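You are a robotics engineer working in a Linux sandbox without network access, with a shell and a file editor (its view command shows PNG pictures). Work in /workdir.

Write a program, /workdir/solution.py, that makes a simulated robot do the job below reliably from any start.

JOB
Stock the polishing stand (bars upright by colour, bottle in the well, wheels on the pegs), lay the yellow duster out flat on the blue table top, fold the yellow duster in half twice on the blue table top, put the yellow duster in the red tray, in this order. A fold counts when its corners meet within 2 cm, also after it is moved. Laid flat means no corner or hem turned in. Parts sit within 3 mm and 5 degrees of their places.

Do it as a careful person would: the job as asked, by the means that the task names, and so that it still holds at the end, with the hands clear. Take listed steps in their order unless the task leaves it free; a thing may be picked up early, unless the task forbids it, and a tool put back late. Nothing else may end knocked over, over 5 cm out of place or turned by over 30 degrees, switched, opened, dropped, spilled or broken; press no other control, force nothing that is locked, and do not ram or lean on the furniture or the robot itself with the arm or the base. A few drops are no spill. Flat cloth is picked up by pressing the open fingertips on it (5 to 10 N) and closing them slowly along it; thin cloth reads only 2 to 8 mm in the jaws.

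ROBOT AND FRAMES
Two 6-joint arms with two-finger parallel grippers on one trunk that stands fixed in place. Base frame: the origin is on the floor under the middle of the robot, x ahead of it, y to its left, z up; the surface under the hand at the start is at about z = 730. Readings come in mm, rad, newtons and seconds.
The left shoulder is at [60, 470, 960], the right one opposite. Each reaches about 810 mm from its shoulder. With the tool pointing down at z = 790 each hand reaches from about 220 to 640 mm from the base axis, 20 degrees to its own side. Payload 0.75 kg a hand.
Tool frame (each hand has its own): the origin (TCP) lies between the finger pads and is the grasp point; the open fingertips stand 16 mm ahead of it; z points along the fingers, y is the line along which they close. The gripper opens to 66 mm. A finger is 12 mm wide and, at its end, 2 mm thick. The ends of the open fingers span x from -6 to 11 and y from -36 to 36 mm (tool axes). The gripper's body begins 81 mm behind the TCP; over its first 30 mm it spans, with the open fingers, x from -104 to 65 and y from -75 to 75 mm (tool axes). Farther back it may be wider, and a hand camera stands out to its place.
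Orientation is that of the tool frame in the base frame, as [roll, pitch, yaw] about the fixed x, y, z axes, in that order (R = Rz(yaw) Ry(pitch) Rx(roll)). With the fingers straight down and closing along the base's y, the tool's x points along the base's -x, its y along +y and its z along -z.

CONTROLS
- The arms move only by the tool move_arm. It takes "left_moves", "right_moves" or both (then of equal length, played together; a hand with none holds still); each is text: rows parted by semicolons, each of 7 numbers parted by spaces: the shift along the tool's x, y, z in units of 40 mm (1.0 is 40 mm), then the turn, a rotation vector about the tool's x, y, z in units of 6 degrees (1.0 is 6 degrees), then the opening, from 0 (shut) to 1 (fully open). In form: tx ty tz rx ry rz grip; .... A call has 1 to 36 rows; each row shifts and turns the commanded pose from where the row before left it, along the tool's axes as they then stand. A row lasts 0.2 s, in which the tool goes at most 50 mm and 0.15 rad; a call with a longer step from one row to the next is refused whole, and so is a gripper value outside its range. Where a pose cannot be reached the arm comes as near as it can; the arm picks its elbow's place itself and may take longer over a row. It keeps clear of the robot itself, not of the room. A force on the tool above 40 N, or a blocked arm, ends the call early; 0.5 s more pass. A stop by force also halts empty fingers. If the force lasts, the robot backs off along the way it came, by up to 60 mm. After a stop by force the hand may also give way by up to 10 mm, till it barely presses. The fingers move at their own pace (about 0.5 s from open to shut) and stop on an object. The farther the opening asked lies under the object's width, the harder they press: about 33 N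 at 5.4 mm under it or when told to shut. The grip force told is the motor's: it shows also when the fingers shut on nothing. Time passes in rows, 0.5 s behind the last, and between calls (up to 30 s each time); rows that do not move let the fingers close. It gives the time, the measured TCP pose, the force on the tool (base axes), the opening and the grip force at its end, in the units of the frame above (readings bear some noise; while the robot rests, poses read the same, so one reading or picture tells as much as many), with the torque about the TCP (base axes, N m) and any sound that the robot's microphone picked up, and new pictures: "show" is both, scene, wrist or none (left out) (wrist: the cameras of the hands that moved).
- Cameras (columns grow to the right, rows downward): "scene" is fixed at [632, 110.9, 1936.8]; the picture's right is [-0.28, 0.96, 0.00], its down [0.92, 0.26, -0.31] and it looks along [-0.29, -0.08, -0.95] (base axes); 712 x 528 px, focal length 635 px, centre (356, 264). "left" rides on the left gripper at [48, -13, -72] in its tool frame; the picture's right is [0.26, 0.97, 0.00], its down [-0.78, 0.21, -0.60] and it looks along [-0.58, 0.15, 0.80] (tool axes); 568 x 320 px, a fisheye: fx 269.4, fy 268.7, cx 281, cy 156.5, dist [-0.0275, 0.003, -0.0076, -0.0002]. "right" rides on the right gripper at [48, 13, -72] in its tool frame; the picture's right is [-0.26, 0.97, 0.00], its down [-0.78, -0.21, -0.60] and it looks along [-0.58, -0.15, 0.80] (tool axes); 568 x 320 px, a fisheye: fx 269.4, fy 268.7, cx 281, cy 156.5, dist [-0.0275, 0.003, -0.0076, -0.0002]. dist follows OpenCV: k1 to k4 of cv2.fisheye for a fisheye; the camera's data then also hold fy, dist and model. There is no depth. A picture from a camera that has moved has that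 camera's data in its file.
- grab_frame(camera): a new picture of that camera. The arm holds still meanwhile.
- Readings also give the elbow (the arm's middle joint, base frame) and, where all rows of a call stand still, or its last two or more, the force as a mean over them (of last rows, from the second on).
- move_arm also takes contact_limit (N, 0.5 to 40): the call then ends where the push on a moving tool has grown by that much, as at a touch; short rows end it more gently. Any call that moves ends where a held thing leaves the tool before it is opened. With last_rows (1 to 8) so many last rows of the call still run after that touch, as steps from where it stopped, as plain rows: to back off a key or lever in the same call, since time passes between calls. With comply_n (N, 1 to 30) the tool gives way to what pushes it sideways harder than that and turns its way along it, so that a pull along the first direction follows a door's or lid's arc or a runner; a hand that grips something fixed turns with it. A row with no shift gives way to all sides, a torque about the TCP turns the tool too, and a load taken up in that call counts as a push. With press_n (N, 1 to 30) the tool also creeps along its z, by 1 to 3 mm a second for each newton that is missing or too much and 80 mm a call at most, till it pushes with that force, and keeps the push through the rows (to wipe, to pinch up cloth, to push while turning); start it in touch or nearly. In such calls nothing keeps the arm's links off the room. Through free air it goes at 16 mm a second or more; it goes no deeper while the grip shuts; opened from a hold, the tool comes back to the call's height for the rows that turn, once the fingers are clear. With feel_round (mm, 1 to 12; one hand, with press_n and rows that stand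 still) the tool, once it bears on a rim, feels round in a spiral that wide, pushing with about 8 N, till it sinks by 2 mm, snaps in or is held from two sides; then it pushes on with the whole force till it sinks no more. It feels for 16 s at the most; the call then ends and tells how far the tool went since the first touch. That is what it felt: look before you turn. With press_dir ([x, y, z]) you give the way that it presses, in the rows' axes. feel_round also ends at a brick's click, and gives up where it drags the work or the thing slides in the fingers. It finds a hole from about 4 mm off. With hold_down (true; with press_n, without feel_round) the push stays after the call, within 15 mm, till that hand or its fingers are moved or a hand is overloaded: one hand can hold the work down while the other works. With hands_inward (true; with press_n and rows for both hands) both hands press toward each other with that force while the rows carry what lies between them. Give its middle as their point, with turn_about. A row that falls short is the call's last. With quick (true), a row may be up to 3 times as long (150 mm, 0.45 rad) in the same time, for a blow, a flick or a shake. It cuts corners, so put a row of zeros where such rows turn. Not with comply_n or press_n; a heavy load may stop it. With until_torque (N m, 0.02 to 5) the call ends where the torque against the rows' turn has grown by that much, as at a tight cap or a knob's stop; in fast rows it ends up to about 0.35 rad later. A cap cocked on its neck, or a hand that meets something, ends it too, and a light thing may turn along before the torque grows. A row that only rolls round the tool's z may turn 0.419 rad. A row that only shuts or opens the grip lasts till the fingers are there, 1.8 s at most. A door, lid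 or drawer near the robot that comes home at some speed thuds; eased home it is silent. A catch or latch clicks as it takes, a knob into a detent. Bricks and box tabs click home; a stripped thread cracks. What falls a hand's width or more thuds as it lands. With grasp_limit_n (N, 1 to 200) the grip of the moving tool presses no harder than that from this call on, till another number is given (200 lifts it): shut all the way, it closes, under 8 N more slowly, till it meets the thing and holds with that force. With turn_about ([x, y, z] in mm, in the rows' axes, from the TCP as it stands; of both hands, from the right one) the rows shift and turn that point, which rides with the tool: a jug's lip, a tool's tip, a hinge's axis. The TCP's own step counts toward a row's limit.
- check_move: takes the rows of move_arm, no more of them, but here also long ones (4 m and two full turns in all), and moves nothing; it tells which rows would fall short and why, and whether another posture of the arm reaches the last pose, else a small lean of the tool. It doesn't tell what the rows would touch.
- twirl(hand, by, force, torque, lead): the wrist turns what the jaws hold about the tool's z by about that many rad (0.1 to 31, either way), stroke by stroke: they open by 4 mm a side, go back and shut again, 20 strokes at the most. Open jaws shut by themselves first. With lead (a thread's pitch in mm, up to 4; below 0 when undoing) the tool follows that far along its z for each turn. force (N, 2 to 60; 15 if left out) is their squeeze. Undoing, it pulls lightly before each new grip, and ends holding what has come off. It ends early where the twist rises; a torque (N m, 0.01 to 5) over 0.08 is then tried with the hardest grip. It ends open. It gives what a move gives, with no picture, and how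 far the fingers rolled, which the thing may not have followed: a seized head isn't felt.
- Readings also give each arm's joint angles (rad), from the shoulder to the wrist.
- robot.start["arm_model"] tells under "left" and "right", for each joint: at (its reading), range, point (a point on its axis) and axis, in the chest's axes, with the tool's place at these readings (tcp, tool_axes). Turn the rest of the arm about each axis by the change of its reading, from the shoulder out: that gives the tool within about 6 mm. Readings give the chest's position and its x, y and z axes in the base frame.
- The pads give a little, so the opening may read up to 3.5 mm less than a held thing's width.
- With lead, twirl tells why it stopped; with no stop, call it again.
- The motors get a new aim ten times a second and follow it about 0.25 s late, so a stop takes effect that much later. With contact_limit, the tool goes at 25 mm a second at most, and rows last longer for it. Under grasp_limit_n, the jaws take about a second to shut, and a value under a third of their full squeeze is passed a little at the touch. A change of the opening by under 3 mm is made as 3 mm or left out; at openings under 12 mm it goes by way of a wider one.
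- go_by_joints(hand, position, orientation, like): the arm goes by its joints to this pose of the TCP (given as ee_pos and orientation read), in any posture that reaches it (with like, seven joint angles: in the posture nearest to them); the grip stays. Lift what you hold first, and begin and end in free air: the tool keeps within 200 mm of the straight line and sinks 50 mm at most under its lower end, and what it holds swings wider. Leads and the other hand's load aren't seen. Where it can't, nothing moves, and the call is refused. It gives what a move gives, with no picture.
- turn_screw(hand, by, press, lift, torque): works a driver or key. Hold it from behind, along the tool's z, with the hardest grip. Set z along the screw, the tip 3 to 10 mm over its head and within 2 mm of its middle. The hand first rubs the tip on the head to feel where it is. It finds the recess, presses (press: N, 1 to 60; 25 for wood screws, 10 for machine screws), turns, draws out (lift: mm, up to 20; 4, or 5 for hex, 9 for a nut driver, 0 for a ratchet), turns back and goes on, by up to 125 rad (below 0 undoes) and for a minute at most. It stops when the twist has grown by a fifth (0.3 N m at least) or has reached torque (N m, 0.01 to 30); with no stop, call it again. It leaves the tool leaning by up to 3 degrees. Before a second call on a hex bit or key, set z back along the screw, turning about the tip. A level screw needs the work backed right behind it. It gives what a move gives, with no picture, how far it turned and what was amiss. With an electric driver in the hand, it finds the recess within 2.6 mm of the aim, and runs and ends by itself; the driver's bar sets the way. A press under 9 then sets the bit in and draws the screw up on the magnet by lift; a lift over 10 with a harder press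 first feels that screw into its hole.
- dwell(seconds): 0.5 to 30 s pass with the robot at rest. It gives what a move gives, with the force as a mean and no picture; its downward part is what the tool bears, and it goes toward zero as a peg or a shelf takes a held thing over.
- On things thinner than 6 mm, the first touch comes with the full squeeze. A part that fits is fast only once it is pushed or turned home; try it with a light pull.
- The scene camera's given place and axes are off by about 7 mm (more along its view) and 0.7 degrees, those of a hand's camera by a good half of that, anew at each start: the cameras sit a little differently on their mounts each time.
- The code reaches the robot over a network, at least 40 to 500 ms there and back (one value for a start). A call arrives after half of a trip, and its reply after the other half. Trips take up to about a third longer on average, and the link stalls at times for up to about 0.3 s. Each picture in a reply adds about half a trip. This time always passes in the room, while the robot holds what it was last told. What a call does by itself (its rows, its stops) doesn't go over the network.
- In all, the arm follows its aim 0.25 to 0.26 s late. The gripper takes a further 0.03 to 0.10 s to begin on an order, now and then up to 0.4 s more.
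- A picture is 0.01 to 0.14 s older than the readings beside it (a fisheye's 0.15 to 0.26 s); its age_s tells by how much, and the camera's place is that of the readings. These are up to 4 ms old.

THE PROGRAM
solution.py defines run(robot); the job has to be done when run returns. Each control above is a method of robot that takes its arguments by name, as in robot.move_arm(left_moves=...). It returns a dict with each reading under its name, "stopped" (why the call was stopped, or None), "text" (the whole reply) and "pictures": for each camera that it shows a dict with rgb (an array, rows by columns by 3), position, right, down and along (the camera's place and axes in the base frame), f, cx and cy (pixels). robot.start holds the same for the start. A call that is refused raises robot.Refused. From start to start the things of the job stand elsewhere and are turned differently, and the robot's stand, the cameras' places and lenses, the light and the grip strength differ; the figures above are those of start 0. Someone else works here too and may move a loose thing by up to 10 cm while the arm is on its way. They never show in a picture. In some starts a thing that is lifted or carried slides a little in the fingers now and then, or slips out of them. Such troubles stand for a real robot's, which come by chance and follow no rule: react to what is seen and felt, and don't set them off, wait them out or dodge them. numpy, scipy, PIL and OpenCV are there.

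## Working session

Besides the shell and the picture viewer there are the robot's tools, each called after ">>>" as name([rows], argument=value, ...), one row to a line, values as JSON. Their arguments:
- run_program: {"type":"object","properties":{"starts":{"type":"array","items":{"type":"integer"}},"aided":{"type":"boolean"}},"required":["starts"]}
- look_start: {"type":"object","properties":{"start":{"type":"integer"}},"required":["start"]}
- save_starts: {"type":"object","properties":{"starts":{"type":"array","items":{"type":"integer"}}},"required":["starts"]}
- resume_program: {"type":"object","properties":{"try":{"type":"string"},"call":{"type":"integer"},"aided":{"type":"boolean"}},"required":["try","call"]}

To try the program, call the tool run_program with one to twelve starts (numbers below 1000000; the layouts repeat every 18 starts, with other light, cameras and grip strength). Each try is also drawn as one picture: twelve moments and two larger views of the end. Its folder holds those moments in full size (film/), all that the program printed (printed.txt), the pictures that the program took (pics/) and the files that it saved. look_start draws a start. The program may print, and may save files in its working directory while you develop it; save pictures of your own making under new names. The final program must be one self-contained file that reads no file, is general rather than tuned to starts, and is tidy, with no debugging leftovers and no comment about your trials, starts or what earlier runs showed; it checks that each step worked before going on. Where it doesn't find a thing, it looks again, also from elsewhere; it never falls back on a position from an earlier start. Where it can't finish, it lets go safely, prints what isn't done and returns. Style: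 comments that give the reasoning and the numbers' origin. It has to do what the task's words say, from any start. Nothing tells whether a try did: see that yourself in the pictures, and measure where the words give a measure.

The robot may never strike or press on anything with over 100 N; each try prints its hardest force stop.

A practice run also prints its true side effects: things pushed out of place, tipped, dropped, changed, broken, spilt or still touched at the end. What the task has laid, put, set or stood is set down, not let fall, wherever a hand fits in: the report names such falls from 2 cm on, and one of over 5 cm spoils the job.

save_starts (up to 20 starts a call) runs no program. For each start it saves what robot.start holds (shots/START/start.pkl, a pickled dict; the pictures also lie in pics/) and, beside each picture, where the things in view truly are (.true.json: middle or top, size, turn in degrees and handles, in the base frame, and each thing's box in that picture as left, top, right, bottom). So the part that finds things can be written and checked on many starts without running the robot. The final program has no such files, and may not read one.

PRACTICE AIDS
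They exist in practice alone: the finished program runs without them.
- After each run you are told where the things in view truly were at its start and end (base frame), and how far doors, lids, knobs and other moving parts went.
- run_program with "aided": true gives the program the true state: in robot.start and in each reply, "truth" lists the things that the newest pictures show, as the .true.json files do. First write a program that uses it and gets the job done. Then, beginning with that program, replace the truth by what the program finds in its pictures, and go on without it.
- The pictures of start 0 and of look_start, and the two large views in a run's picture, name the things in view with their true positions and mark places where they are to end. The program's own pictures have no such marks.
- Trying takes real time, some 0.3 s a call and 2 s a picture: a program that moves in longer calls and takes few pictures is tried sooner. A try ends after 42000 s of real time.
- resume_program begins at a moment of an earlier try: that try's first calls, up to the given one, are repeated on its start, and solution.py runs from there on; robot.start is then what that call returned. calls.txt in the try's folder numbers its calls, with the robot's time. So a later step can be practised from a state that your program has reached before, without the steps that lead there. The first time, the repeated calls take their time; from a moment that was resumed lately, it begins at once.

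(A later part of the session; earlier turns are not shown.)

```bash
cd /workdir && cat src/55_cloth.py dev/folds.py dev/debug.py dev/exp.py; ls dev/main_*; cat dev/main_g.py dev/main_k5.py
```

```text
# ---------------------------------------------------------------- seeing the duster

SIDE = 292.0                            # of the square duster, measured in pictures of it lying flat
STEP = 2.0
BLUNT = 10.0                            # a corner that stays so far inside the square is turned in
SHORTEST_HEM = 85.0                     # on less there is no room for both hands


def cross(a, b):
    return a[..., 0] * b[..., 1] - a[..., 1] * b[..., 0]


def meeting(first, second):
    """Where two lines, a point and a direction each, cross."""
    (a, u), (b, v) = first, second
    return a + u * cross(b - a, v) / (cross(u, v) + 1e-9)


class Corner:
    """A point of the outline with the directions of the two borders that leave it."""

    def __init__(self, point, legs, bow, view):
        self.point, self.legs = point, legs
        self.inward = unit(legs[0] + legs[1])
        self.angle = np.arccos(np.clip(legs[0] @ legs[1], -1, 1))
        # How unlike the duster's own corner it is, whose hems run straight and at a right angle: 1 to 2 for those.
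        self.doubt = abs(self.angle - np.pi / 2) / (10 * DEG) + bow / 2
        # Folds make corners too, but mostly blunt ones, and their bulges are unevenly lit.
        grid = np.array([(a, b, 1) for a in range(5, 50, 3) for b in range(5, 50, 3) if a + b < 62], float)
        shade = np.log(view.colours(view.project(grid @ [[*legs[0], 0], [*legs[1], 0], at(point, 2)]), 0.5)[:, :2].mean(1) + 4)
        uneven = np.std(shade - grid @ np.linalg.lstsq(grid, shade, rcond=None)[0])
        self.chance = 1 / (1 + np.exp(max(0.0, self.angle - np.pi / 2) / (10 * DEG)) * (uneven / 0.06) ** 1.6)

    @property
    def clean(self):
        return self.doubt < 3.3

    def inside(self, depth):
        return self.point + depth * self.inward


class Hem:
    """A straight stretch of the outline from a corner on; a whole one ends at the next corner."""

    def __init__(self, start, end, side, whole, chance=1.0, doubt=0.0):
        self.start, self.end, self.whole, self.chance, self.doubt = start, end, whole, chance, doubt
        self.way, self.length = unit(end - start), norm(end - start)
        self.inward = side * left_of(self.way)


class Cloth:
    """The duster's outline on the table, counterclockwise, with a point every STEP mm."""

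    def __init__(self, view, blob, height):
        self.view = view
        contours = cv2.findContours(blob.astype(np.uint8), cv2.RETR_EXTERNAL, cv2.CHAIN_APPROX_NONE)[0]
        pixels = gaussian_filter1d(max(contours, key=len)[:, 0].astype(float), 1.0, axis=0, mode="wrap")
        pixels = self.on_edge(pixels)
        points = view.lift(pixels, height)[:, :2]
        if cross(points, np.roll(points, -1, 0)).sum() < 0:
            points = points[::-1]
        along = np.r_[0, np.cumsum(norm(points - np.roll(points, -1, 0)))]
        self.outline = np.array([np.interp(np.arange(0, along[-1], STEP), along[:-1], axis) for axis in points.T]).T
        self.area = cross(points, np.roll(points, -1, 0)).sum() / 2
        self.middle = view.lift(mask_pixels(blob).mean(0), height)[:2]
        pixels = view.project(np.c_[self.outline, np.full(len(self.outline), TABLE_Z + height)])
        columns, rows = np.rint(pixels).astype(int).T
        self.free = view.shows(pixels) & grown(view.clear, -3)[rows.clip(0, blob.shape[0] - 1),
                                                               columns.clip(0, blob.shape[1] - 1)]

    def on_edge(self, pixels):
        """Move border pixels to where the colour is half way from yellow to its surroundings."""
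        along = unit(np.roll(pixels, -2, 0) - np.roll(pixels, 2, 0))
        normals, offsets = np.c_[-along[:, 1], along[:, 0]], np.arange(-3, 3.1, 0.5)
        yellow = self.view.colours(pixels[:, None] + offsets[:, None] * normals[:, None]) @ (1.0, 0.3, -1.0)
        change = np.diff(yellow, axis=1) ** 2
        shift = change @ (offsets[1:] - 0.25) / (change.sum(1) + 1e-6)
        return pixels + gaussian_filter1d(shift, 1.0, mode="wrap")[:, None] * normals

    def corners(self):
        """The outline's convex bends, sharpest first."""
        points, span = self.outline, int(30 / STEP)
        back, ahead = unit(np.roll(points, span, 0) - points), unit(np.roll(points, -span, 0) - points)
        angles = np.arctan2(cross(ahead, back), np.sum(ahead * back, 1)) % (2 * np.pi)
        found = []
        for k in np.argsort(angles):
            around = np.arange(k - span, k + span + 1) % len(points)
            if angles[k] > 140 * DEG or angles[around].min() < angles[k] or not self.free[around[5:-5]].all():
                continue
            lines, bow = [], 0.0
            for side in (1, -1):
                leg = (k + side * np.arange(int(8 / STEP), int(60 / STEP))) % len(points)
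                leg = points[leg[self.free[leg]]] if self.free[leg].sum() > 8 else points[leg]
                axes = np.linalg.svd(leg - leg.mean(0))[2]
                lines.append((leg.mean(0), axes[0] * np.sign(axes[0] @ (leg.mean(0) - points[k]))))
                bow = max(bow, np.abs((leg - leg.mean(0)) @ axes[1]).max())
            meet = meeting(*lines)
            blunt = norm(meet - points[k])
            found.append(Corner(meet if blunt < 8 else points[k], (lines[0][1], lines[1][1]), max(bow, blunt / 3), self.view))
        return found

    def hems(self):
        """The straight stretches of the outline that begin at a corner."""
        corners, found = [corner for corner in self.corners() if corner.doubt < 4.5], []
        for corner, side in itertools.product(corners, (1, -1)):
            first = np.argmin(norm(self.outline - corner.point))
            indices = (first + side * np.arange(int((SIDE + 24) / STEP))) % len(self.outline)
            run = self.outline[indices] - corner.point
            for k in range(len(run) - 1, int(SHORTEST_HEM / STEP), -1):
                way, length = unit(run[k]), norm(run[k])
                if (np.abs(cross(run[:k], way)).max() < 4 + length / 30 and way @ corner.legs[side < 0] > np.cos(20 * DEG)
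                        and length > SHORTEST_HEM and self.free[indices[:k]].mean() > 0.8):
                    partners = [other for other in corners if norm(other.point - corner.point - run[k]) < 28
                                and norm(other.point - corner.point) > SIDE - 30]
                    if not partners or partners[0].chance < corner.chance:
                        found.append(Hem(corner.point, corner.point + run[k], side, False, corner.chance, corner.doubt))
                    if partners and side > 0:
                        # A fold across the duster has two square corners as well, so a whole hem is less sure.
                        other = partners[0]
                        chance = np.sort([corner.chance, other.chance]) @ (0.3, 0.7) - 0.15
                        found.append(Hem(corner.point, other.point, side, True, chance, max(corner.doubt, other.doubt)))
                    break
        return found

    def rectangle(self):
        """Corners of the rectangle along whose sides most of the outline runs, counterclockwise."""
        points = self.outline[self.free]
        (x, y), size, angle = cv2.minAreaRect(points.astype(np.float32))

        def misses(v):
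            local = np.abs((points - v[:2]) @ rot_z(v[2])[:2, :2])
            return (local - v[3:]).max(1)

        v = least_squares(misses, [x, y, angle * DEG, size[0] / 2, size[1] / 2], loss="cauchy",
                          f_scale=2.0, x_scale=[1, 1, 0.01, 1, 1]).x
        return v[:2] + (v[3:] * [(1, 1), (-1, 1), (-1, -1), (1, -1)]) @ rot_z(v[2])[:2, :2].T

    def frame(self):
        """That rectangle's middle, the direction of its sides that point away from the robot, and its depth and width."""
        corners = self.rectangle()
        sides = np.roll(corners, -1, 0) - corners
        k = np.argmax(unit(sides)[:, 0])
        return corners.mean(0), unit(sides[k]), norm(sides[[k, k - 1]])

    def end(self, way, width, guess, depth):
        """The middle of the duster's last `depth` mm along `way`, and the direction that this end faces.
        The duster is `width` wide there, with its middle about in line with the point `guess`."""
        points = self.outline[self.free]
        front = (points @ way).max(initial=-1e3)
        points = points[points @ way > front - depth]
        if len(points) * STEP < 0.6 * width:
            raise Lost

        def misses(v):
            local = (points - v[:2]) @ rot_z(angle_of(way) + v[2])[:2, :2]
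            return np.r_[softened(np.maximum(local[:, 0], np.abs(local[:, 1]) - width / 2), 2.0), cross(way, v[:2] - guess) / 20]

        starts = [guess + (front - 3 - guess @ way) * way + aside * left_of(way) for aside in (0, -20, 20)]
        v = min((least_squares(misses, [*start, 0.0], x_scale=[1, 1, 0.01]) for start in starts), key=lambda fit: fit.cost).x
        return v[:2], rot_z(angle_of(way) + v[2])[:2, 0]

    def beyond(self, point, way):
        """By how much the border lies past a point near it, along `way`; 0 if that border is hidden."""
        along, aside = ((self.outline[self.free] - point) @ np.c_[way, left_of(way)]).T
        near = (np.abs(along) < 30) & (np.abs(aside) < 62)
        return np.median(along[near]) if near.sum() > 8 else 0.0

    def chord(self, point, way, half_width=12.0):
        """The middle and the length of the cloth's extent along `way` through a point."""
        offsets = self.outline - point
        along = offsets[np.abs(cross(offsets, way)) < half_width] @ way
        if not along.min(initial=0) < 0 < along.max(initial=0):
            raise Lost
        back, front = np.median(along[along < 0]), np.median(along[along > 0])
        return point + (back + front) / 2 * way, front - back

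    def nearest(self, point):
        return self.outline[np.argmin(norm(self.outline - point))]

    def square(self):
        """Whether the whole square shows, its corners perhaps turned in."""
        return np.abs(sides_of(self.rectangle()) - SIDE).max() < 22

    def quad(self):
        """Where the hems would meet if they ran straight on at each corner of that rectangle."""
        corners, meets = self.rectangle(), []
        for k, corner in enumerate(corners):
            lines = []
            for other in corners[[k - 1, k - 3]]:
                way, offsets = unit(other - corner), self.outline - corner
                along, aside = offsets @ way, cross(way, offsets)
                near = (np.abs(aside) < 25) & (along > 30) & (along < 150)
                fit = least_squares(lambda v: v[0] + v[1] * along[near] / 100 - aside[near], [0, 0], loss="cauchy").x if near.any() else (0, 0)
                lines.append((corner + fit[0] * left_of(way), way + fit[1] / 100 * left_of(way)))
            meets.append(meeting(*lines))
        return np.array(meets)

    def shortfalls(self):
        """How far the outline stays from each of those points."""
        return np.array([norm(self.outline - corner).min() for corner in self.quad()])

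    def sides(self):
        """The hems of that square, less what is turned in at their ends."""
        corners, trims = self.quad(), [1.4 * short * (short > BLUNT) for short in self.shortfalls().clip(0, 35)]
        ways = unit(corners - np.roll(corners, 1, 0))
        return [Hem(corners[k - 1] + trims[k - 1] * ways[k], corners[k] - trims[k] * ways[k], 1, True,
                    1 - 0.6 * (trims[k - 1] > 0) - 0.6 * (trims[k] > 0)) for k in range(4)]

    def flat(self, blunt):
        return (self.area > 0.96 * SIDE ** 2 and np.abs(sides_of(self.rectangle()) - SIDE).max() < 14
                and self.shortfalls().max() < blunt)

    def folded(self, length):
        """Whether the outline is a neat rectangle, half the duster's side by `length`. A fold's bend takes up to 5 mm,
        and layers that miss each other by 2 cm add 1 cm or more."""
        size = np.sort(self.frame()[2])
        excess = size - (SIDE / 2, length)
        return -11 < excess.min() and excess.max() < 10 and self.area > 0.93 * size.prod() and self.shortfalls().max() < 18


def sides_of(corners):
    return norm(corners - np.roll(corners, -1, 0))


def cloth_in(view, height=2.0):
    """The duster as a picture shows it, taken to lie so high over the table; None if it doesn't show."""
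    # The arms are known only roughly by their poses. Better, all that is neither duster nor table hides something.
    known, view.clear = view.clear, np.ones_like(view.clear)
    yellow, (u, v) = view.painted("yellow"), (view.chroma - view.reference).transpose(2, 0, 1)
    view.clear = known | grown(grown(yellow | (v - u > -0.2) & (view.light > 22), 2), -2)
    found = blobs(grown(grown(yellow, 2), -2), 300)
    return Cloth(view, found[0], height) if found else None
def rel(w, tag):
    w.release(); cloth = w.duster(); report(w, tag, cloth); return cloth
def G(**k): globals().update(k)
def peek(w, tag):
    if hasattr(w, 'rig'):
        w.rig.snap(); print('  ', tag, w.rig.s.corners().astype(int).tolist()); return
    w.look(); cloth_truth(w, tag)
def survey(w, cloth, tag='', high=110):
    middle, ahead, size = cloth.frame(); a = w.left; ns = []
    for k, (x, y) in enumerate(((45, 15), (45, -20), (45, -55))):
        pose = tips_at(at(middle + x * ahead + y * left_of(ahead), high), angle_of(ahead), -0 * DEG)
        w.fly(a, pose, opening=66) if not k else w.go(a, pose)
        ns.append(w.look(a).number)
    note('SURVEY', tag, ns)
def f2(w, c, tray=True, **k):
    K.update(k); w.swivel(c); c = rel(w, 'turned'); w.fold_second(c); c = rel(w, 'f2')
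    if tray: w.face_tray(c); c = rel(w, 'faced'); w.even_out(c); c = rel(w, 'evened'); w.into_tray(c); c = rel(w, 'tray')
    return c
def tc(w, tag):
    w.look(); t = true(w, 'yellow duster')[0]; c = np.array(t['own_corners']) - (0, 0, 730)
    note(tag, 'TC', np.round(c, 1).tolist(), 'top', t['top_z'] - 730, t.get('lies_open')); return c
def iron2(w, corner, out, secs, stop=7):
    spot = corner - 60 * out
    options = [(*o, a) for a in w.arms for o in w.pinch_options(a, spot + 30 * out, left_of(out), (0, 15, -15, 30, -30), 60)]
    _, level, arm = min(options, key=lambda o: o[0])
    along = unit(level.R[:2, 1]) * np.sign(level.R[:2, 1] @ out); pin = corner - stop * out - 50 * along
    first = w.pinning(at(pin, LAYER), level.R, along, 0, -LAYER)
    w.fly(arm, hovering(first, 75), opening=0); w.go(arm, first.raised(4), speed=15); w.press(arm, 4, 7)
    pin, widths = tips(arm), np.r_[np.linspace(13, 50, 8), 50, 50, 50]
    w.stroke(arm, [w.pinning(pin, level.R, along, width, step) for width, step in zip(widths, [-LAYER] * 8 + [-1, 0, 1])], widths, 4)
    if secs > 0:
        tc(w, 'pressed')
        while secs > 0: w.robot.dwell(seconds=min(30, secs)); secs -= 30
    w.go(arm, hovering(arm.pose, 60), speed=15)
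def settest(w, c, k):
    t = tc(w, 'first'); note(true(w, 'yellow duster')[0])
    for _ in range(2): w.robot.dwell(seconds=30)
    t = tc(w, 'free 60')
    q = c.quad(); corner = q[np.argmin(norm(q - t[k, :2]))]; out = unit(corner - q.mean(0)); note('corner', corner)
    for secs in (0, 5, 60):
        iron2(w, corner, out, secs); tc(w, 'after %d' % secs)
    w.robot.dwell(seconds=10); tc(w, 'later')
def tc(w, tag):
    w.look(); t = true(w, 'yellow duster')[0]; c = np.array(t['own_corners']) - (0, 0, 730)
    d = norm(c[:, None] - c); 
    note(tag, 'TC', c.astype(int).tolist(), 'top %d' % (t['top_z'] - 730), 'd', np.round([d[0, 2], d[1, 3]]) if d[d > 0].min() > 120 else np.round(np.unique(d[(d > 0) & (d < 120)])[-2:])); return c
def stretch(w, c, k, extra=10, force=3):
    q = c.quad(); ends = sorted(q[[k, k - 2]], key=lambda p: -p[1]); paths = {}
    pull = (SIDE * 2 ** .5 - norm(ends[0] - ends[1])) / 2 + extra
    for arm, end in zip(w.arms, ends):
        out = unit(end - q.mean(0)); spots = [at(end + (s - 45) * out, 0) for s in np.linspace(0, pull, 5)]
        paths[arm] = max(([tips_at(spot, bearing(arm, spot), lean * DEG) for spot in spots] for lean in (0, 8, -8, 16, -16, 24, -24, 32, 40)), key=lambda path: min(0.06, *map(arm.room, path)))
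        note('stretch', pull, min(map(arm.room, paths[arm])))
        w.touch(arm, paths[arm][0], 0, force)
    w.play({arm: [pose.moved(arm.pose.p + arm.slack - path[0].p) for pose in path[1:]] for arm, path in paths.items()}, pressing=True)
    tc(w, 'taut')
    w.play({arm: line(arm.pose, arm.pose.raised(30), 6) for arm in w.arms}); w.let_go(*w.arms); tc(w, 'stretched')
def decurl(w, corner, out, by, stop=8, span=50):
    spot = corner - 60 * out
    options = [(*o, a) for a in w.arms for o in w.pinch_options(a, spot + 30 * out, left_of(out), (0, 15, -15, 30, -30), 60)]
    _, level, arm = min(options, key=lambda o: o[0])
    along = unit(level.R[:2, 1]) * np.sign(level.R[:2, 1] @ out); pin = corner - stop * out - span * along
    first = w.pinning(at(pin, LAYER), level.R, along, 0, -LAYER)
    w.fly(arm, hovering(first, 75), opening=0); w.go(arm, first.raised(4), speed=15); w.press(arm, 4, 7)
    pin, widths = tips(arm), np.r_[np.linspace(13, span, 8), span, span, np.linspace(span, span - by, 4)[1:]]
    w.stroke(arm, [w.pinning(pin, level.R, along, width, step) for width, step in zip(widths, [-LAYER] * 8 + [-1, 0, 0, 0, 0])], widths, 4)
    tc(w, 'tent'); w.go(arm, hovering(arm.pose, 60), speed=15); tc(w, 'decurled %d' % by)
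def test2(w, c, k):
    t = tc(w, 'first'); j = np.argmin(norm(c.quad() - t[k, :2])); note('quad', c.quad().round().tolist())
    stretch(w, c, j); c = rel(w, 's')
    q = c.quad(); corner = q[np.argmin(norm(q - t[k, :2]))]; out = unit(corner - q.mean(0)); note('quad', q.round().tolist())
    for by in (10, 16): decurl(w, corner, out, by)
    c = rel(w, 'd'); K['spy'] = True; w.fold_first(c); rel(w, 'f1')
import pickle, time, traceback
np.set_printoptions(suppress=True, precision=1, linewidth=220)
_OUT = open('out.txt', 'w')
_STATE = {'n': 0, 't': 0, 'log': [], 'w0': time.time()}
def note(*words):
    print('[%d %.0fs %.0fw]' % (_STATE['n'], _STATE['t'], time.time() - _STATE['w0']), *[('%.2f' % w if isinstance(w, float) else w) for w in words], file=_OUT, flush=True)
class Spy:
    def __init__(s, robot): s.r = robot; s.start = robot.start; s.Refused = robot.Refused; s.truth = robot.start.get('truth')
    def __getattr__(s, name):
        def call(**k):
            r = getattr(s.r, name)(**k); _STATE['n'] += 1; _STATE['t'] = r.get('time', _STATE['t'])
            if r.get('truth'): s.truth = r['truth']
            s.last = r
            if r.get('stopped'): note('STOP', r['stopped'][:70])
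            ex = [l for l in r['text'].split('\n') if not l.startswith(('time', 'left_', 'right_', 'chest', 'left joints', 'right joints', 'taken', 'stopped', 'stops so far'))]
            if ex: note('TEXT', ' / '.join(ex)[:200])
            return r
        return call
_look = World.look
def _spy_look(self, arm=None):
    v = _look(self, arm)
    d = dict(rgb=v.rgb.astype(np.uint8), lens=v.lens.__dict__, p=v.pose.p, R=v.pose.R, clear=np.packbits(v.clear), ref=v.reference, name=arm.name if arm else 'scene',
             truth=getattr(self.robot, 'truth', None), hands={a.name: (a.pose.p, a.pose.R, a.width) for a in self.arms}, given={k: self.given[k] + self.errors[k] for k in ('stand', 'table') if k in self.given})
    pickle.dump(d, open('v%03d.pkl' % _STATE['n'], 'wb'))
    v.number = _STATE['n']
    return v
World.look = _spy_look
def save_world(w, f='world.pkl'):
    pickle.dump(dict(errors=w.errors, given={k: (v.p, v.R) if isinstance(v, Pose) else v for k, v in w.given.items()}, refs=w.references), open(f, 'wb'))
class _P(pickle.Pickler):
    def persistent_id(s, o):
        if isinstance(o, Pose): return ('Pose', o.p, o.R)
        if isinstance(o, Part): return ('Part', o.colour, o.pose.p, o.pose.R)
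        if isinstance(o, Arm): return ('Arm', o.name)
        if isinstance(o, (View, Matches, Spy)): return ('none',)
        return None
def checkpoint(w, tag=''):
    note('CHECKPOINT', tag)
    d = {k: v for k, v in w.__dict__.items() if k not in ('robot', 'sightings', 'left', 'right', 'arms')}
    _P(open('ck%03d.pkl' % _STATE['n'], 'wb')).dump(dict(w=d, arms={a.name: a.__dict__ for a in w.arms}, n=_STATE['n'], truth=w.robot.truth))
def restore(cls, robot, path):
    w = cls.__new__(cls); w.robot = Spy(robot); w.left = Arm.__new__(Arm); w.right = Arm.__new__(Arm); w.arms = (w.left, w.right); w.sightings = []
    class U(pickle.Unpickler):
        def persistent_load(s, i): return Pose(i[1], i[2]) if i[0] == 'Pose' else getattr(w, i[1]) if i[0] == 'Arm' else Part(i[1], Pose(i[2], i[3])) if i[0] == 'Part' else None
    d = U(open(path, 'rb')).load(); w.__dict__.update(d['w'])
    for k, v in d['arms'].items(): getattr(w, k).__dict__.update(v)
    _STATE['n'] = d['n']
    if not w.robot.truth: w.robot.truth = d['truth']
    return w
def resumed(robot):
    """The checkpoint, of those named in dev/resume.txt, that fits the state in which this run begins."""
    if robot.start['time'] < 0.5: return None
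    class U(pickle.Unpickler):
        def persistent_load(s, i): return i
    def miss(path):
        d = U(open(path, 'rb')).load()
        return sum(norm(d['arms'][n]['read_pose'][1] - robot.start[n + '_ee_pos']) for n in ('left', 'right'))
    paths = ['/workdir/runs/' + l.strip() for l in open('/workdir/dev/resume.txt') if l.strip()]
    best = min(paths, key=miss); note('resumed', best, miss(best))
    return best
def true(w, name): return [t for t in (w.robot.truth or []) if t['name'] == name]
def cloth_truth(w, tag=''):
    if tag in ('tent', 'sheet', 'laid') or tag.endswith('!'): w.look()
    t = true(w, 'yellow duster')
    if not t: note(tag, 'no cloth truth'); return None
    c = np.array(t[0]['own_corners']); c[:, 2] -= 730
    note(tag, 'CLOTH', c.astype(int).tolist(), 'top', t[0]['top_z'] - 730, 'open', t[0].get('lies_open'))
    return c
def report(w, tag, cloth, ok=None):
    t = true(w, 'yellow duster'); m, ahead, size = cloth.frame()
    words = [np.round(size), 'short %d' % cloth.shortfalls().max(), 'fill %.3f' % (cloth.area / size.prod()), round(angle_of(ahead) / DEG), ok]
    if t:
        t = t[0]; c = np.array(t['own_corners']) - (0, 0, 730)
        local = np.c_[(c[:, :2] - m) @ np.array([ahead, left_of(ahead)]).T, c[:, 2]]
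        gaps = [(round(norm(c[i] - c[j])), round(norm((c[i] - c[j])[:2]))) for i in range(4) for j in range(i) if norm(c[i] - c[j]) < 120]
        words = [np.round(local).astype(int).tolist(), 'top', round(t['top_z'] - 730), 'GAP', gaps if len(gaps) < 3 else np.max(gaps, 0)] + words
    note('=', tag, *words); checkpoint(w)
    if ok and PEEK and tag == 'even_out':
        a = w.right; corner = m - size[0] / 2 * ahead - size[1] / 2 * left_of(ahead); ns = []; cols = w.obstacles()
        for back, z in ((45, 14), (5, 26)):
            way = rot_z(55 * DEG)[:2, 0]; pose = tips_at(at(corner - back * way, z), 55 * DEG, 36 * DEG)
            if a.room(pose) > 0.02 and cols.clearance(pose(hand_points(66))) > 8:
                w.fly(a, pose.raised(40), opening=66); w.go(a, pose); ns.append(w.look(a).number); w.go(a, pose.raised(100))
        note('SURVEY', tag, ns); w.park()
PEEK = False
def queued():
    lines = open('/workdir/dev/queue.txt').read().strip().split('\n')
    open('/workdir/dev/queue.txt', 'w').write('\n'.join(lines[1:]) + '\n'); note('JOB', lines[0]); return lines[0]
dev/main_c1.py
dev/main_c2.py
dev/main_cal.py
dev/main_d1.py
dev/main_d2.py
dev/main_d3.py
dev/main_d4.py
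dev/main_e1.py
dev/main_e2.py
dev/main_e3.py
dev/main_e4.py
dev/main_f1.py
dev/main_fr.py
dev/main_g.py
dev/main_g1.py
dev/main_g2.py
dev/main_g3.py
dev/main_g4.py
dev/main_h.py
dev/main_h1.py
dev/main_h2.py
dev/main_h3.py
dev/main_k1.py
dev/main_k2.py
dev/main_k3.py
dev/main_k4.py
dev/main_k5.py
dev/main_p1.py
dev/main_p2.py
dev/main_p3.py
dev/main_s1.py
dev/main_w1.py
import resource
PEEK = True
LIMIT = 62 * 60
_next = Spreader.next_move
def _limited(self, cloth, done):
    if time.time() - _STATE['w0'] > LIMIT: raise Failed('time')
    return _next(self, cloth, done)
Spreader.next_move = _limited
_stow = Folder.fold_and_stow
def _random(self, cloth):
    rng = np.random.default_rng()
    K.update(span=int(rng.choice([44, 50])), off=int(rng.choice([0, 2])), low=26, tension=int(rng.choice([-3, 2])), spy=True)
    note('PARAMS', K['span'], K['off'], K['tension'])
    return _stow(self, cloth)
Folder.fold_and_stow = _random
def run(robot):
    path = resumed(robot)
    w = restore(Folder, robot, path) if path else Folder(Spy(robot))
    try:
        if not path:
            w.calibrate(); w.find_tray(w.look()); note('STOCKED', see_to_stand(w)); checkpoint(w)
        note('bed', w.bed, 'RSS', resource.getrusage(0).ru_maxrss // 1024)
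        w.moves_left = 200
        while time.time() - _STATE['w0'] < LIMIT - 12 * 60:
            note('DUSTER', see_to_duster(w))
        note('STAND', see_to_stand(w), 'RSS', resource.getrusage(0).ru_maxrss // 1024)
    except Exception:
        note(traceback.format_exc())
def run(robot):
    w = restore(Folder, robot, resumed(robot))
    try:
        job = queued(); cloth = rel(w, 'start')
        exec(job, globals(), dict(w=w, c=cloth))
    except Exception:
        note(traceback.format_exc())
```

```bash
cd /workdir && cat src/10_arm.py; cat build.py b.sh dev/fq.sh dev/o.sh
```

```text
# ---------------------------------------------------------------- arms

ROW_MM, ROW_RAD = 48.0, 0.145           # just under what a row may do


class Arm:
    """One arm. Its joint angles are taken in the right arm's sense and always with the elbow up."""

    def __init__(self, name, start):
        self.name = name
        model = start["arm_model"][name]
        points, chest = np.array(model["point"]), np.array([0.0, 0.0, start["chest position"][2]])
        upper = points[3] - points[1]
        self.shoulder = points[1] + chest
        self.upper, self.fore = norm(upper), norm(points[5] - points[3])
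        self.hand = norm(np.array(model["tcp"]) - points[5])
        self.crook = np.arctan2(norm(upper[:2]), upper[2]) - model["at"][1]
        ranges = np.delete(np.array(model["range"]), 2, axis=0)
        # Stay off the joints' ends, off the stretched elbow and off the straight wrist.
        self.low = np.maximum(ranges[:, 0] + 0.08, [-9, -9, self.crook + 0.27, -2.0, 0.2, -9])
        self.high = np.minimum(ranges[:, 1] - 0.06, [9, 9, 2.75, 2.0, 9, 9])
        self.offset = np.zeros(6)       # true joint angles less their readings, found by calibration
        self.side = np.zeros(6)         # the way each joint last moved, -1 to 1
        self.slack = np.zeros(3)        # how far the aim lies inside what the hand presses on
        self.aim_R = DOWN.copy()        # rows are given in the commanded axes; they start straight down
        self.opening = FULL_OPEN
        self.read(start)

    def read(self, reply):
        turn = Rotation.from_euler("xyz", reply[self.name + "_orientation"]).as_matrix()
        self.read_pose = Pose(reply[self.name + "_ee_pos"], turn)
        self.read_q = self.solve(self.read_pose)
        self.width = reply[self.name + "_width"]
        self.force = np.array(reply[self.name + "_contact_force"])

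    @property
    def q(self):
        return self.read_q + self.offset

    @property
    def pose(self):
        return self.forward(self.q)

    def joints_at(self, q):
        """Elbow and wrist."""
        heading = rot_z(q[0])
        elbow = self.shoulder + heading @ rot_y(q[1] + self.crook)[:, 2] * self.upper
        return elbow, elbow + heading @ rot_y(q[1] + q[2])[:, 2] * self.fore

    def forward(self, q):
        R = rot_z(q[0]) @ rot_y(q[1] + q[2]) @ rot_z(q[3]) @ rot_y(q[4]) @ rot_z(q[5])
        return Pose(self.joints_at(q)[1] + self.hand * R[:, 2], R)

    def solve(self, pose):
        """Joint angles for a tool pose; beyond its reach the arm comes out stretched."""
        w = pose.p - self.hand * pose.R[:, 2] - self.shoulder
        cos_bend = (w @ w - self.upper ** 2 - self.fore ** 2) / (2 * self.upper * self.fore)
        bend = np.arccos(np.clip(cos_bend, -1, 1))
        slope = np.arctan2(np.hypot(w[0], w[1]), w[2])
        slope -= np.arctan2(self.fore * np.sin(bend), self.upper + self.fore * np.cos(bend))
        heading = np.arctan2(w[1], w[0])
        M = (rot_z(heading) @ rot_y(slope + bend)).T @ pose.R
        return np.array([heading, slope - self.crook, bend + self.crook, np.arctan2(M[1, 2], M[0, 2]),
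                         np.arccos(np.clip(M[2, 2], -1, 1)), np.arctan2(M[2, 1], -M[2, 0])])

    def room(self, pose):
        """How far the joint nearest to its limit stays off it; below zero the pose is out of reach."""
        q = self.solve(pose)
        return min((q - self.low).min(), (self.high - q).min())

    def play(self, q):
        """How far friction leaves each joint behind its aim: half the gap between the step responses
        in the two directions. It grows with the load, so at the shoulder with the wrist's reach."""
        reach = norm((self.joints_at(q)[1] - self.shoulder)[:2])
        return np.array([2.2, 2.5 + 0.028 * reach, 4.0, 2.0, 2.0, 1.0]) * 1e-3

    def aims(self, path):
        """Poses to command so that the true hand runs through `path`, friction allowed for."""
        last, side = self.q, self.side.copy()
        poses, sides = [self.forward(self.read_q + self.play(last) * side).moved(self.slack)], [side]
        for pose in path:
            q = np.clip(self.solve(pose), self.low - 0.05, self.high + 0.05)
            side = np.clip(side + (q - last) / 1e-3, -1, 1)     # a step of 2 mrad counts as a reversal
            poses.append(self.forward(q - self.offset + self.play(q) * side))
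            sides.append(side)
            last = q
        return poses, sides

    def swing(self, goal, here=None, speed=34.0):
        """A path through free air: the TCP on a straight line, the wrist unwinding as its joints must."""
        here = here or self.pose
        q0, q1 = self.solve(here), self.solve(goal)

        def along(part):
            by_joints = self.forward(q0 + part * (q1 - q0))
            return Pose(here.p + part * (goal.p - here.p), by_joints.R)

        steps = [along(part) for part in np.linspace(0, 1, 9)]
        if min(self.room(pose) for pose in steps[1:-1]) < min(0.0, self.room(here)):
            def along(part):
                return self.forward(q0 + part * (q1 - q0))
            steps = [along(part) for part in np.linspace(0, 1, 9)]
        return [along(part) for part in eased(rows_needed(steps, speed))]


def rows_needed(poses, speed):
    pairs = list(zip(poses, poses[1:]))
    return max(sum(norm(b.p - a.p) for a, b in pairs) / speed,
               sum(norm(rotvec(b.R @ a.R.T)) for a, b in pairs) / 0.11)


def eased(rows):
    """Fractions of a way that takes `rows` rows at full speed, with a soft start and stop."""
    count = int(np.ceil(rows + (1.5 if rows > 1 else 0.5)))
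    index = np.arange(count) + 0.5
    pace = np.minimum(1.0, np.minimum(index, count - index) / 1.5)
    return np.cumsum(pace) / pace.sum()


def line(start, goal, speed=30.0):
    """A straight path, `speed` mm a row at the most."""
    return [start.toward(goal, part) for part in eased(rows_needed([start, goal], speed))]


def through(poses, speed=30.0):
    return [pose for a, b in zip(poses, poses[1:]) for pose in line(a, b, speed)]


class Mover:
    """Plays paths of true tool poses on the robot."""

    def __init__(self, robot):
        self.robot = robot
        self.left, self.right = Arm("left", robot.start), Arm("right", robot.start)
        self.arms = (self.left, self.right)

    def other(self, arm):
        return self.left if arm is self.right else self.right

    def play(self, paths, openings=None, pressing=False, **options):
        """Run {arm: poses}. `openings` gives an arm one width, or one for each pose.

        With `pressing` the path ends against something. Returns why the robot stopped, or None.
        """
        count = max(len(path) for path in paths.values())
        tracks = {}
        for arm, path in paths.items():
            widths = list(np.atleast_1d((openings or {}).get(arm, arm.opening)))
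            widths += widths[-1:] * (count - len(widths))
            tracks[arm] = (*arm.aims(list(path) + [path[-1]] * (count - len(path))), widths)
        rows = {arm: [] for arm in paths}
        for i in range(count):
            pieces = max(max(norm(aims[i + 1].p - aims[i].p) / ROW_MM,
                             norm(rotvec(aims[i + 1].R @ aims[i].R.T)) / ROW_RAD)
                         for aims, _, _ in tracks.values())
            pieces = int(pieces / (3 if options.get("quick") else 1)) + 1
            for arm, (aims, sides, widths) in tracks.items():
                step = ((aims[i + 1].p - aims[i].p) / pieces, rotvec(aims[i + 1].R @ aims[i].R.T) / pieces)
                rows[arm] += [(*step, widths[i], sides[i + 1])] * pieces
        stopped = None
        for first in range(0, len(next(iter(rows.values()))), 36):
            stopped = self.send({arm: rows[arm][first:first + 36] for arm in paths}, options)
            if stopped:
                break
        for arm, path in paths.items():
            short = path[-1].p[2] - arm.pose.p[2]
            arm.slack = min(0.0, short) * UP if pressing and not stopped else np.zeros(3)
        return stopped

    def send(self, rows, options):
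        texts, turns = {}, {}
        for arm, steps in rows.items():
            R, lines, turns[arm] = arm.aim_R, [], []
            for shift, turn, width, _ in steps:
                numbers = [*(R.T @ shift / 40), *(R.T @ turn / (6 * DEG)), np.clip(width / FULL_OPEN, 0, 1)]
                lines.append(" ".join("%.5f" % number for number in numbers))
                R = rot(turn) @ R
                turns[arm].append(R)
            texts[arm.name + "_moves"] = ";".join(lines)
        reply = self.robot.move_arm(**texts, **options)
        for arm in self.arms:
            arm.read(reply)
        for arm, steps in rows.items():
            done = -1
            if reply["stopped"]:
                words = reply["stopped"].replace(":", " ").replace(",", " ").split()
                numbers = [int(b) for a, b in zip(words, words[1:]) if a == "row" and b.isdigit()]
                done = min(numbers[0], len(steps)) - 1 if numbers else -1
            arm.aim_R, arm.opening, arm.side = turns[arm][done], steps[done][2], steps[done][3]
            if norm(rotvec(arm.aim_R @ arm.read_pose.R.T)) > 5 * DEG:
                arm.aim_R = arm.read_pose.R     # the robot has taken its aim back to where it stands
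        return reply["stopped"]

    def go(self, arm, *goals, speed=30.0, opening=None, **options):
        """Straight lines through the goals."""
        openings = None if opening is None else {arm: opening}
        return self.play({arm: through([arm.pose, *goals], speed)}, openings, **options)

    def hold_still(self, openings, rows=1, **options):
        """Rows without motion, in which the fingers go to {arm: width, or one width for each row}."""
        steps = {arm: [(np.zeros(3), np.zeros(3), width, arm.side) for width in np.resize(widths, rows)]
                 for arm, widths in openings.items()}
        return self.send(steps, options)

    def press(self, arm, force, way):
        """Creep straight down, by about `way` mm, till the hand pushes with `force`."""
        rows = min(36, int(max(0.0, way) / 3.2) + 4)        # through the air it creeps 16 mm a second
        self.play({arm: [arm.pose.raised(-1.5)] * rows}, pressing=True,
                  press_n=force, press_dir=list(arm.aim_R.T @ -UP))

    def settle(self, goals, within=1.2, tries=3):
        """Correct what friction has left between the hands and their goals."""
        for _ in range(tries):
            off = {arm: [goal] for arm, goal in goals.items()
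                   if norm((arm.pose.p - goal.p) * [1, 1, 0.5]) > within}
            if not off:
                return
            self.play(off)
import sys,glob,re
parts=sorted(glob.glob('/workdir/src/*.py'))
txt='\n\n'.join(open(p).read().strip('\n')+'\n' for p in parts)
open('/workdir/dev/lib.py','w').write(txt)
if len(sys.argv)>1:
    txt+='\n\n'+open('/workdir/dev/debug.py').read()+'\n\n'+open(sys.argv[1]).read()
else:
    txt='\n'.join(l for l in txt.split('\n') if not (l.endswith('# dbg') or re.match(r'\s*(note|cloth_truth|checkpoint|spy_corner)\(',l)))
    compile(txt,'solution','exec')
open('/workdir/solution.py','w').write(txt)
#!/bin/sh
cat dev/exp.py dev/folds.py dev/$1.py > /tmp/main.py && python3 build.py /tmp/main.py
#!/bin/sh
# compact fold log of a run
cd /workdir; for d in runs/$1_start*; do echo "## ${d#*start}"; grep -E '\] (= |LOST (fold|into|swivel|face|even)|PARAMS|Trace|pinched both)' $d/out.txt | sed -E 's/ [0-9]+s [0-9]+w\]//; s/^\[//; s/, /,/g; s/fold_first/F1/; s/fold_second/F2/; s/into_tray/TR/; s/swivel/SW/; s/face_tray/FT/; s/even_out/EO/; s/ fill 0?/ /; s/short /s/; s/pinched both/pb/; s/\. +/ /g;s/\.\]/]/' | awk '/PARAMS|pb/{printf "%s ", $0; next}{print}'; done
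#!/bin/sh
cd /workdir; date +%H:%M; for d in $(ls -d runs/* | tail -${1:-1}); do echo $d; grep -v -E 'CHECKPOINT|pressed|resumed|= start' $d/out.txt | sed -E 's/ [0-9]+s [0-9]+w\]//; s/, /,/g; s/ open [0-9.]+//; s/CLOTH //' | cut -c1-190; done
```

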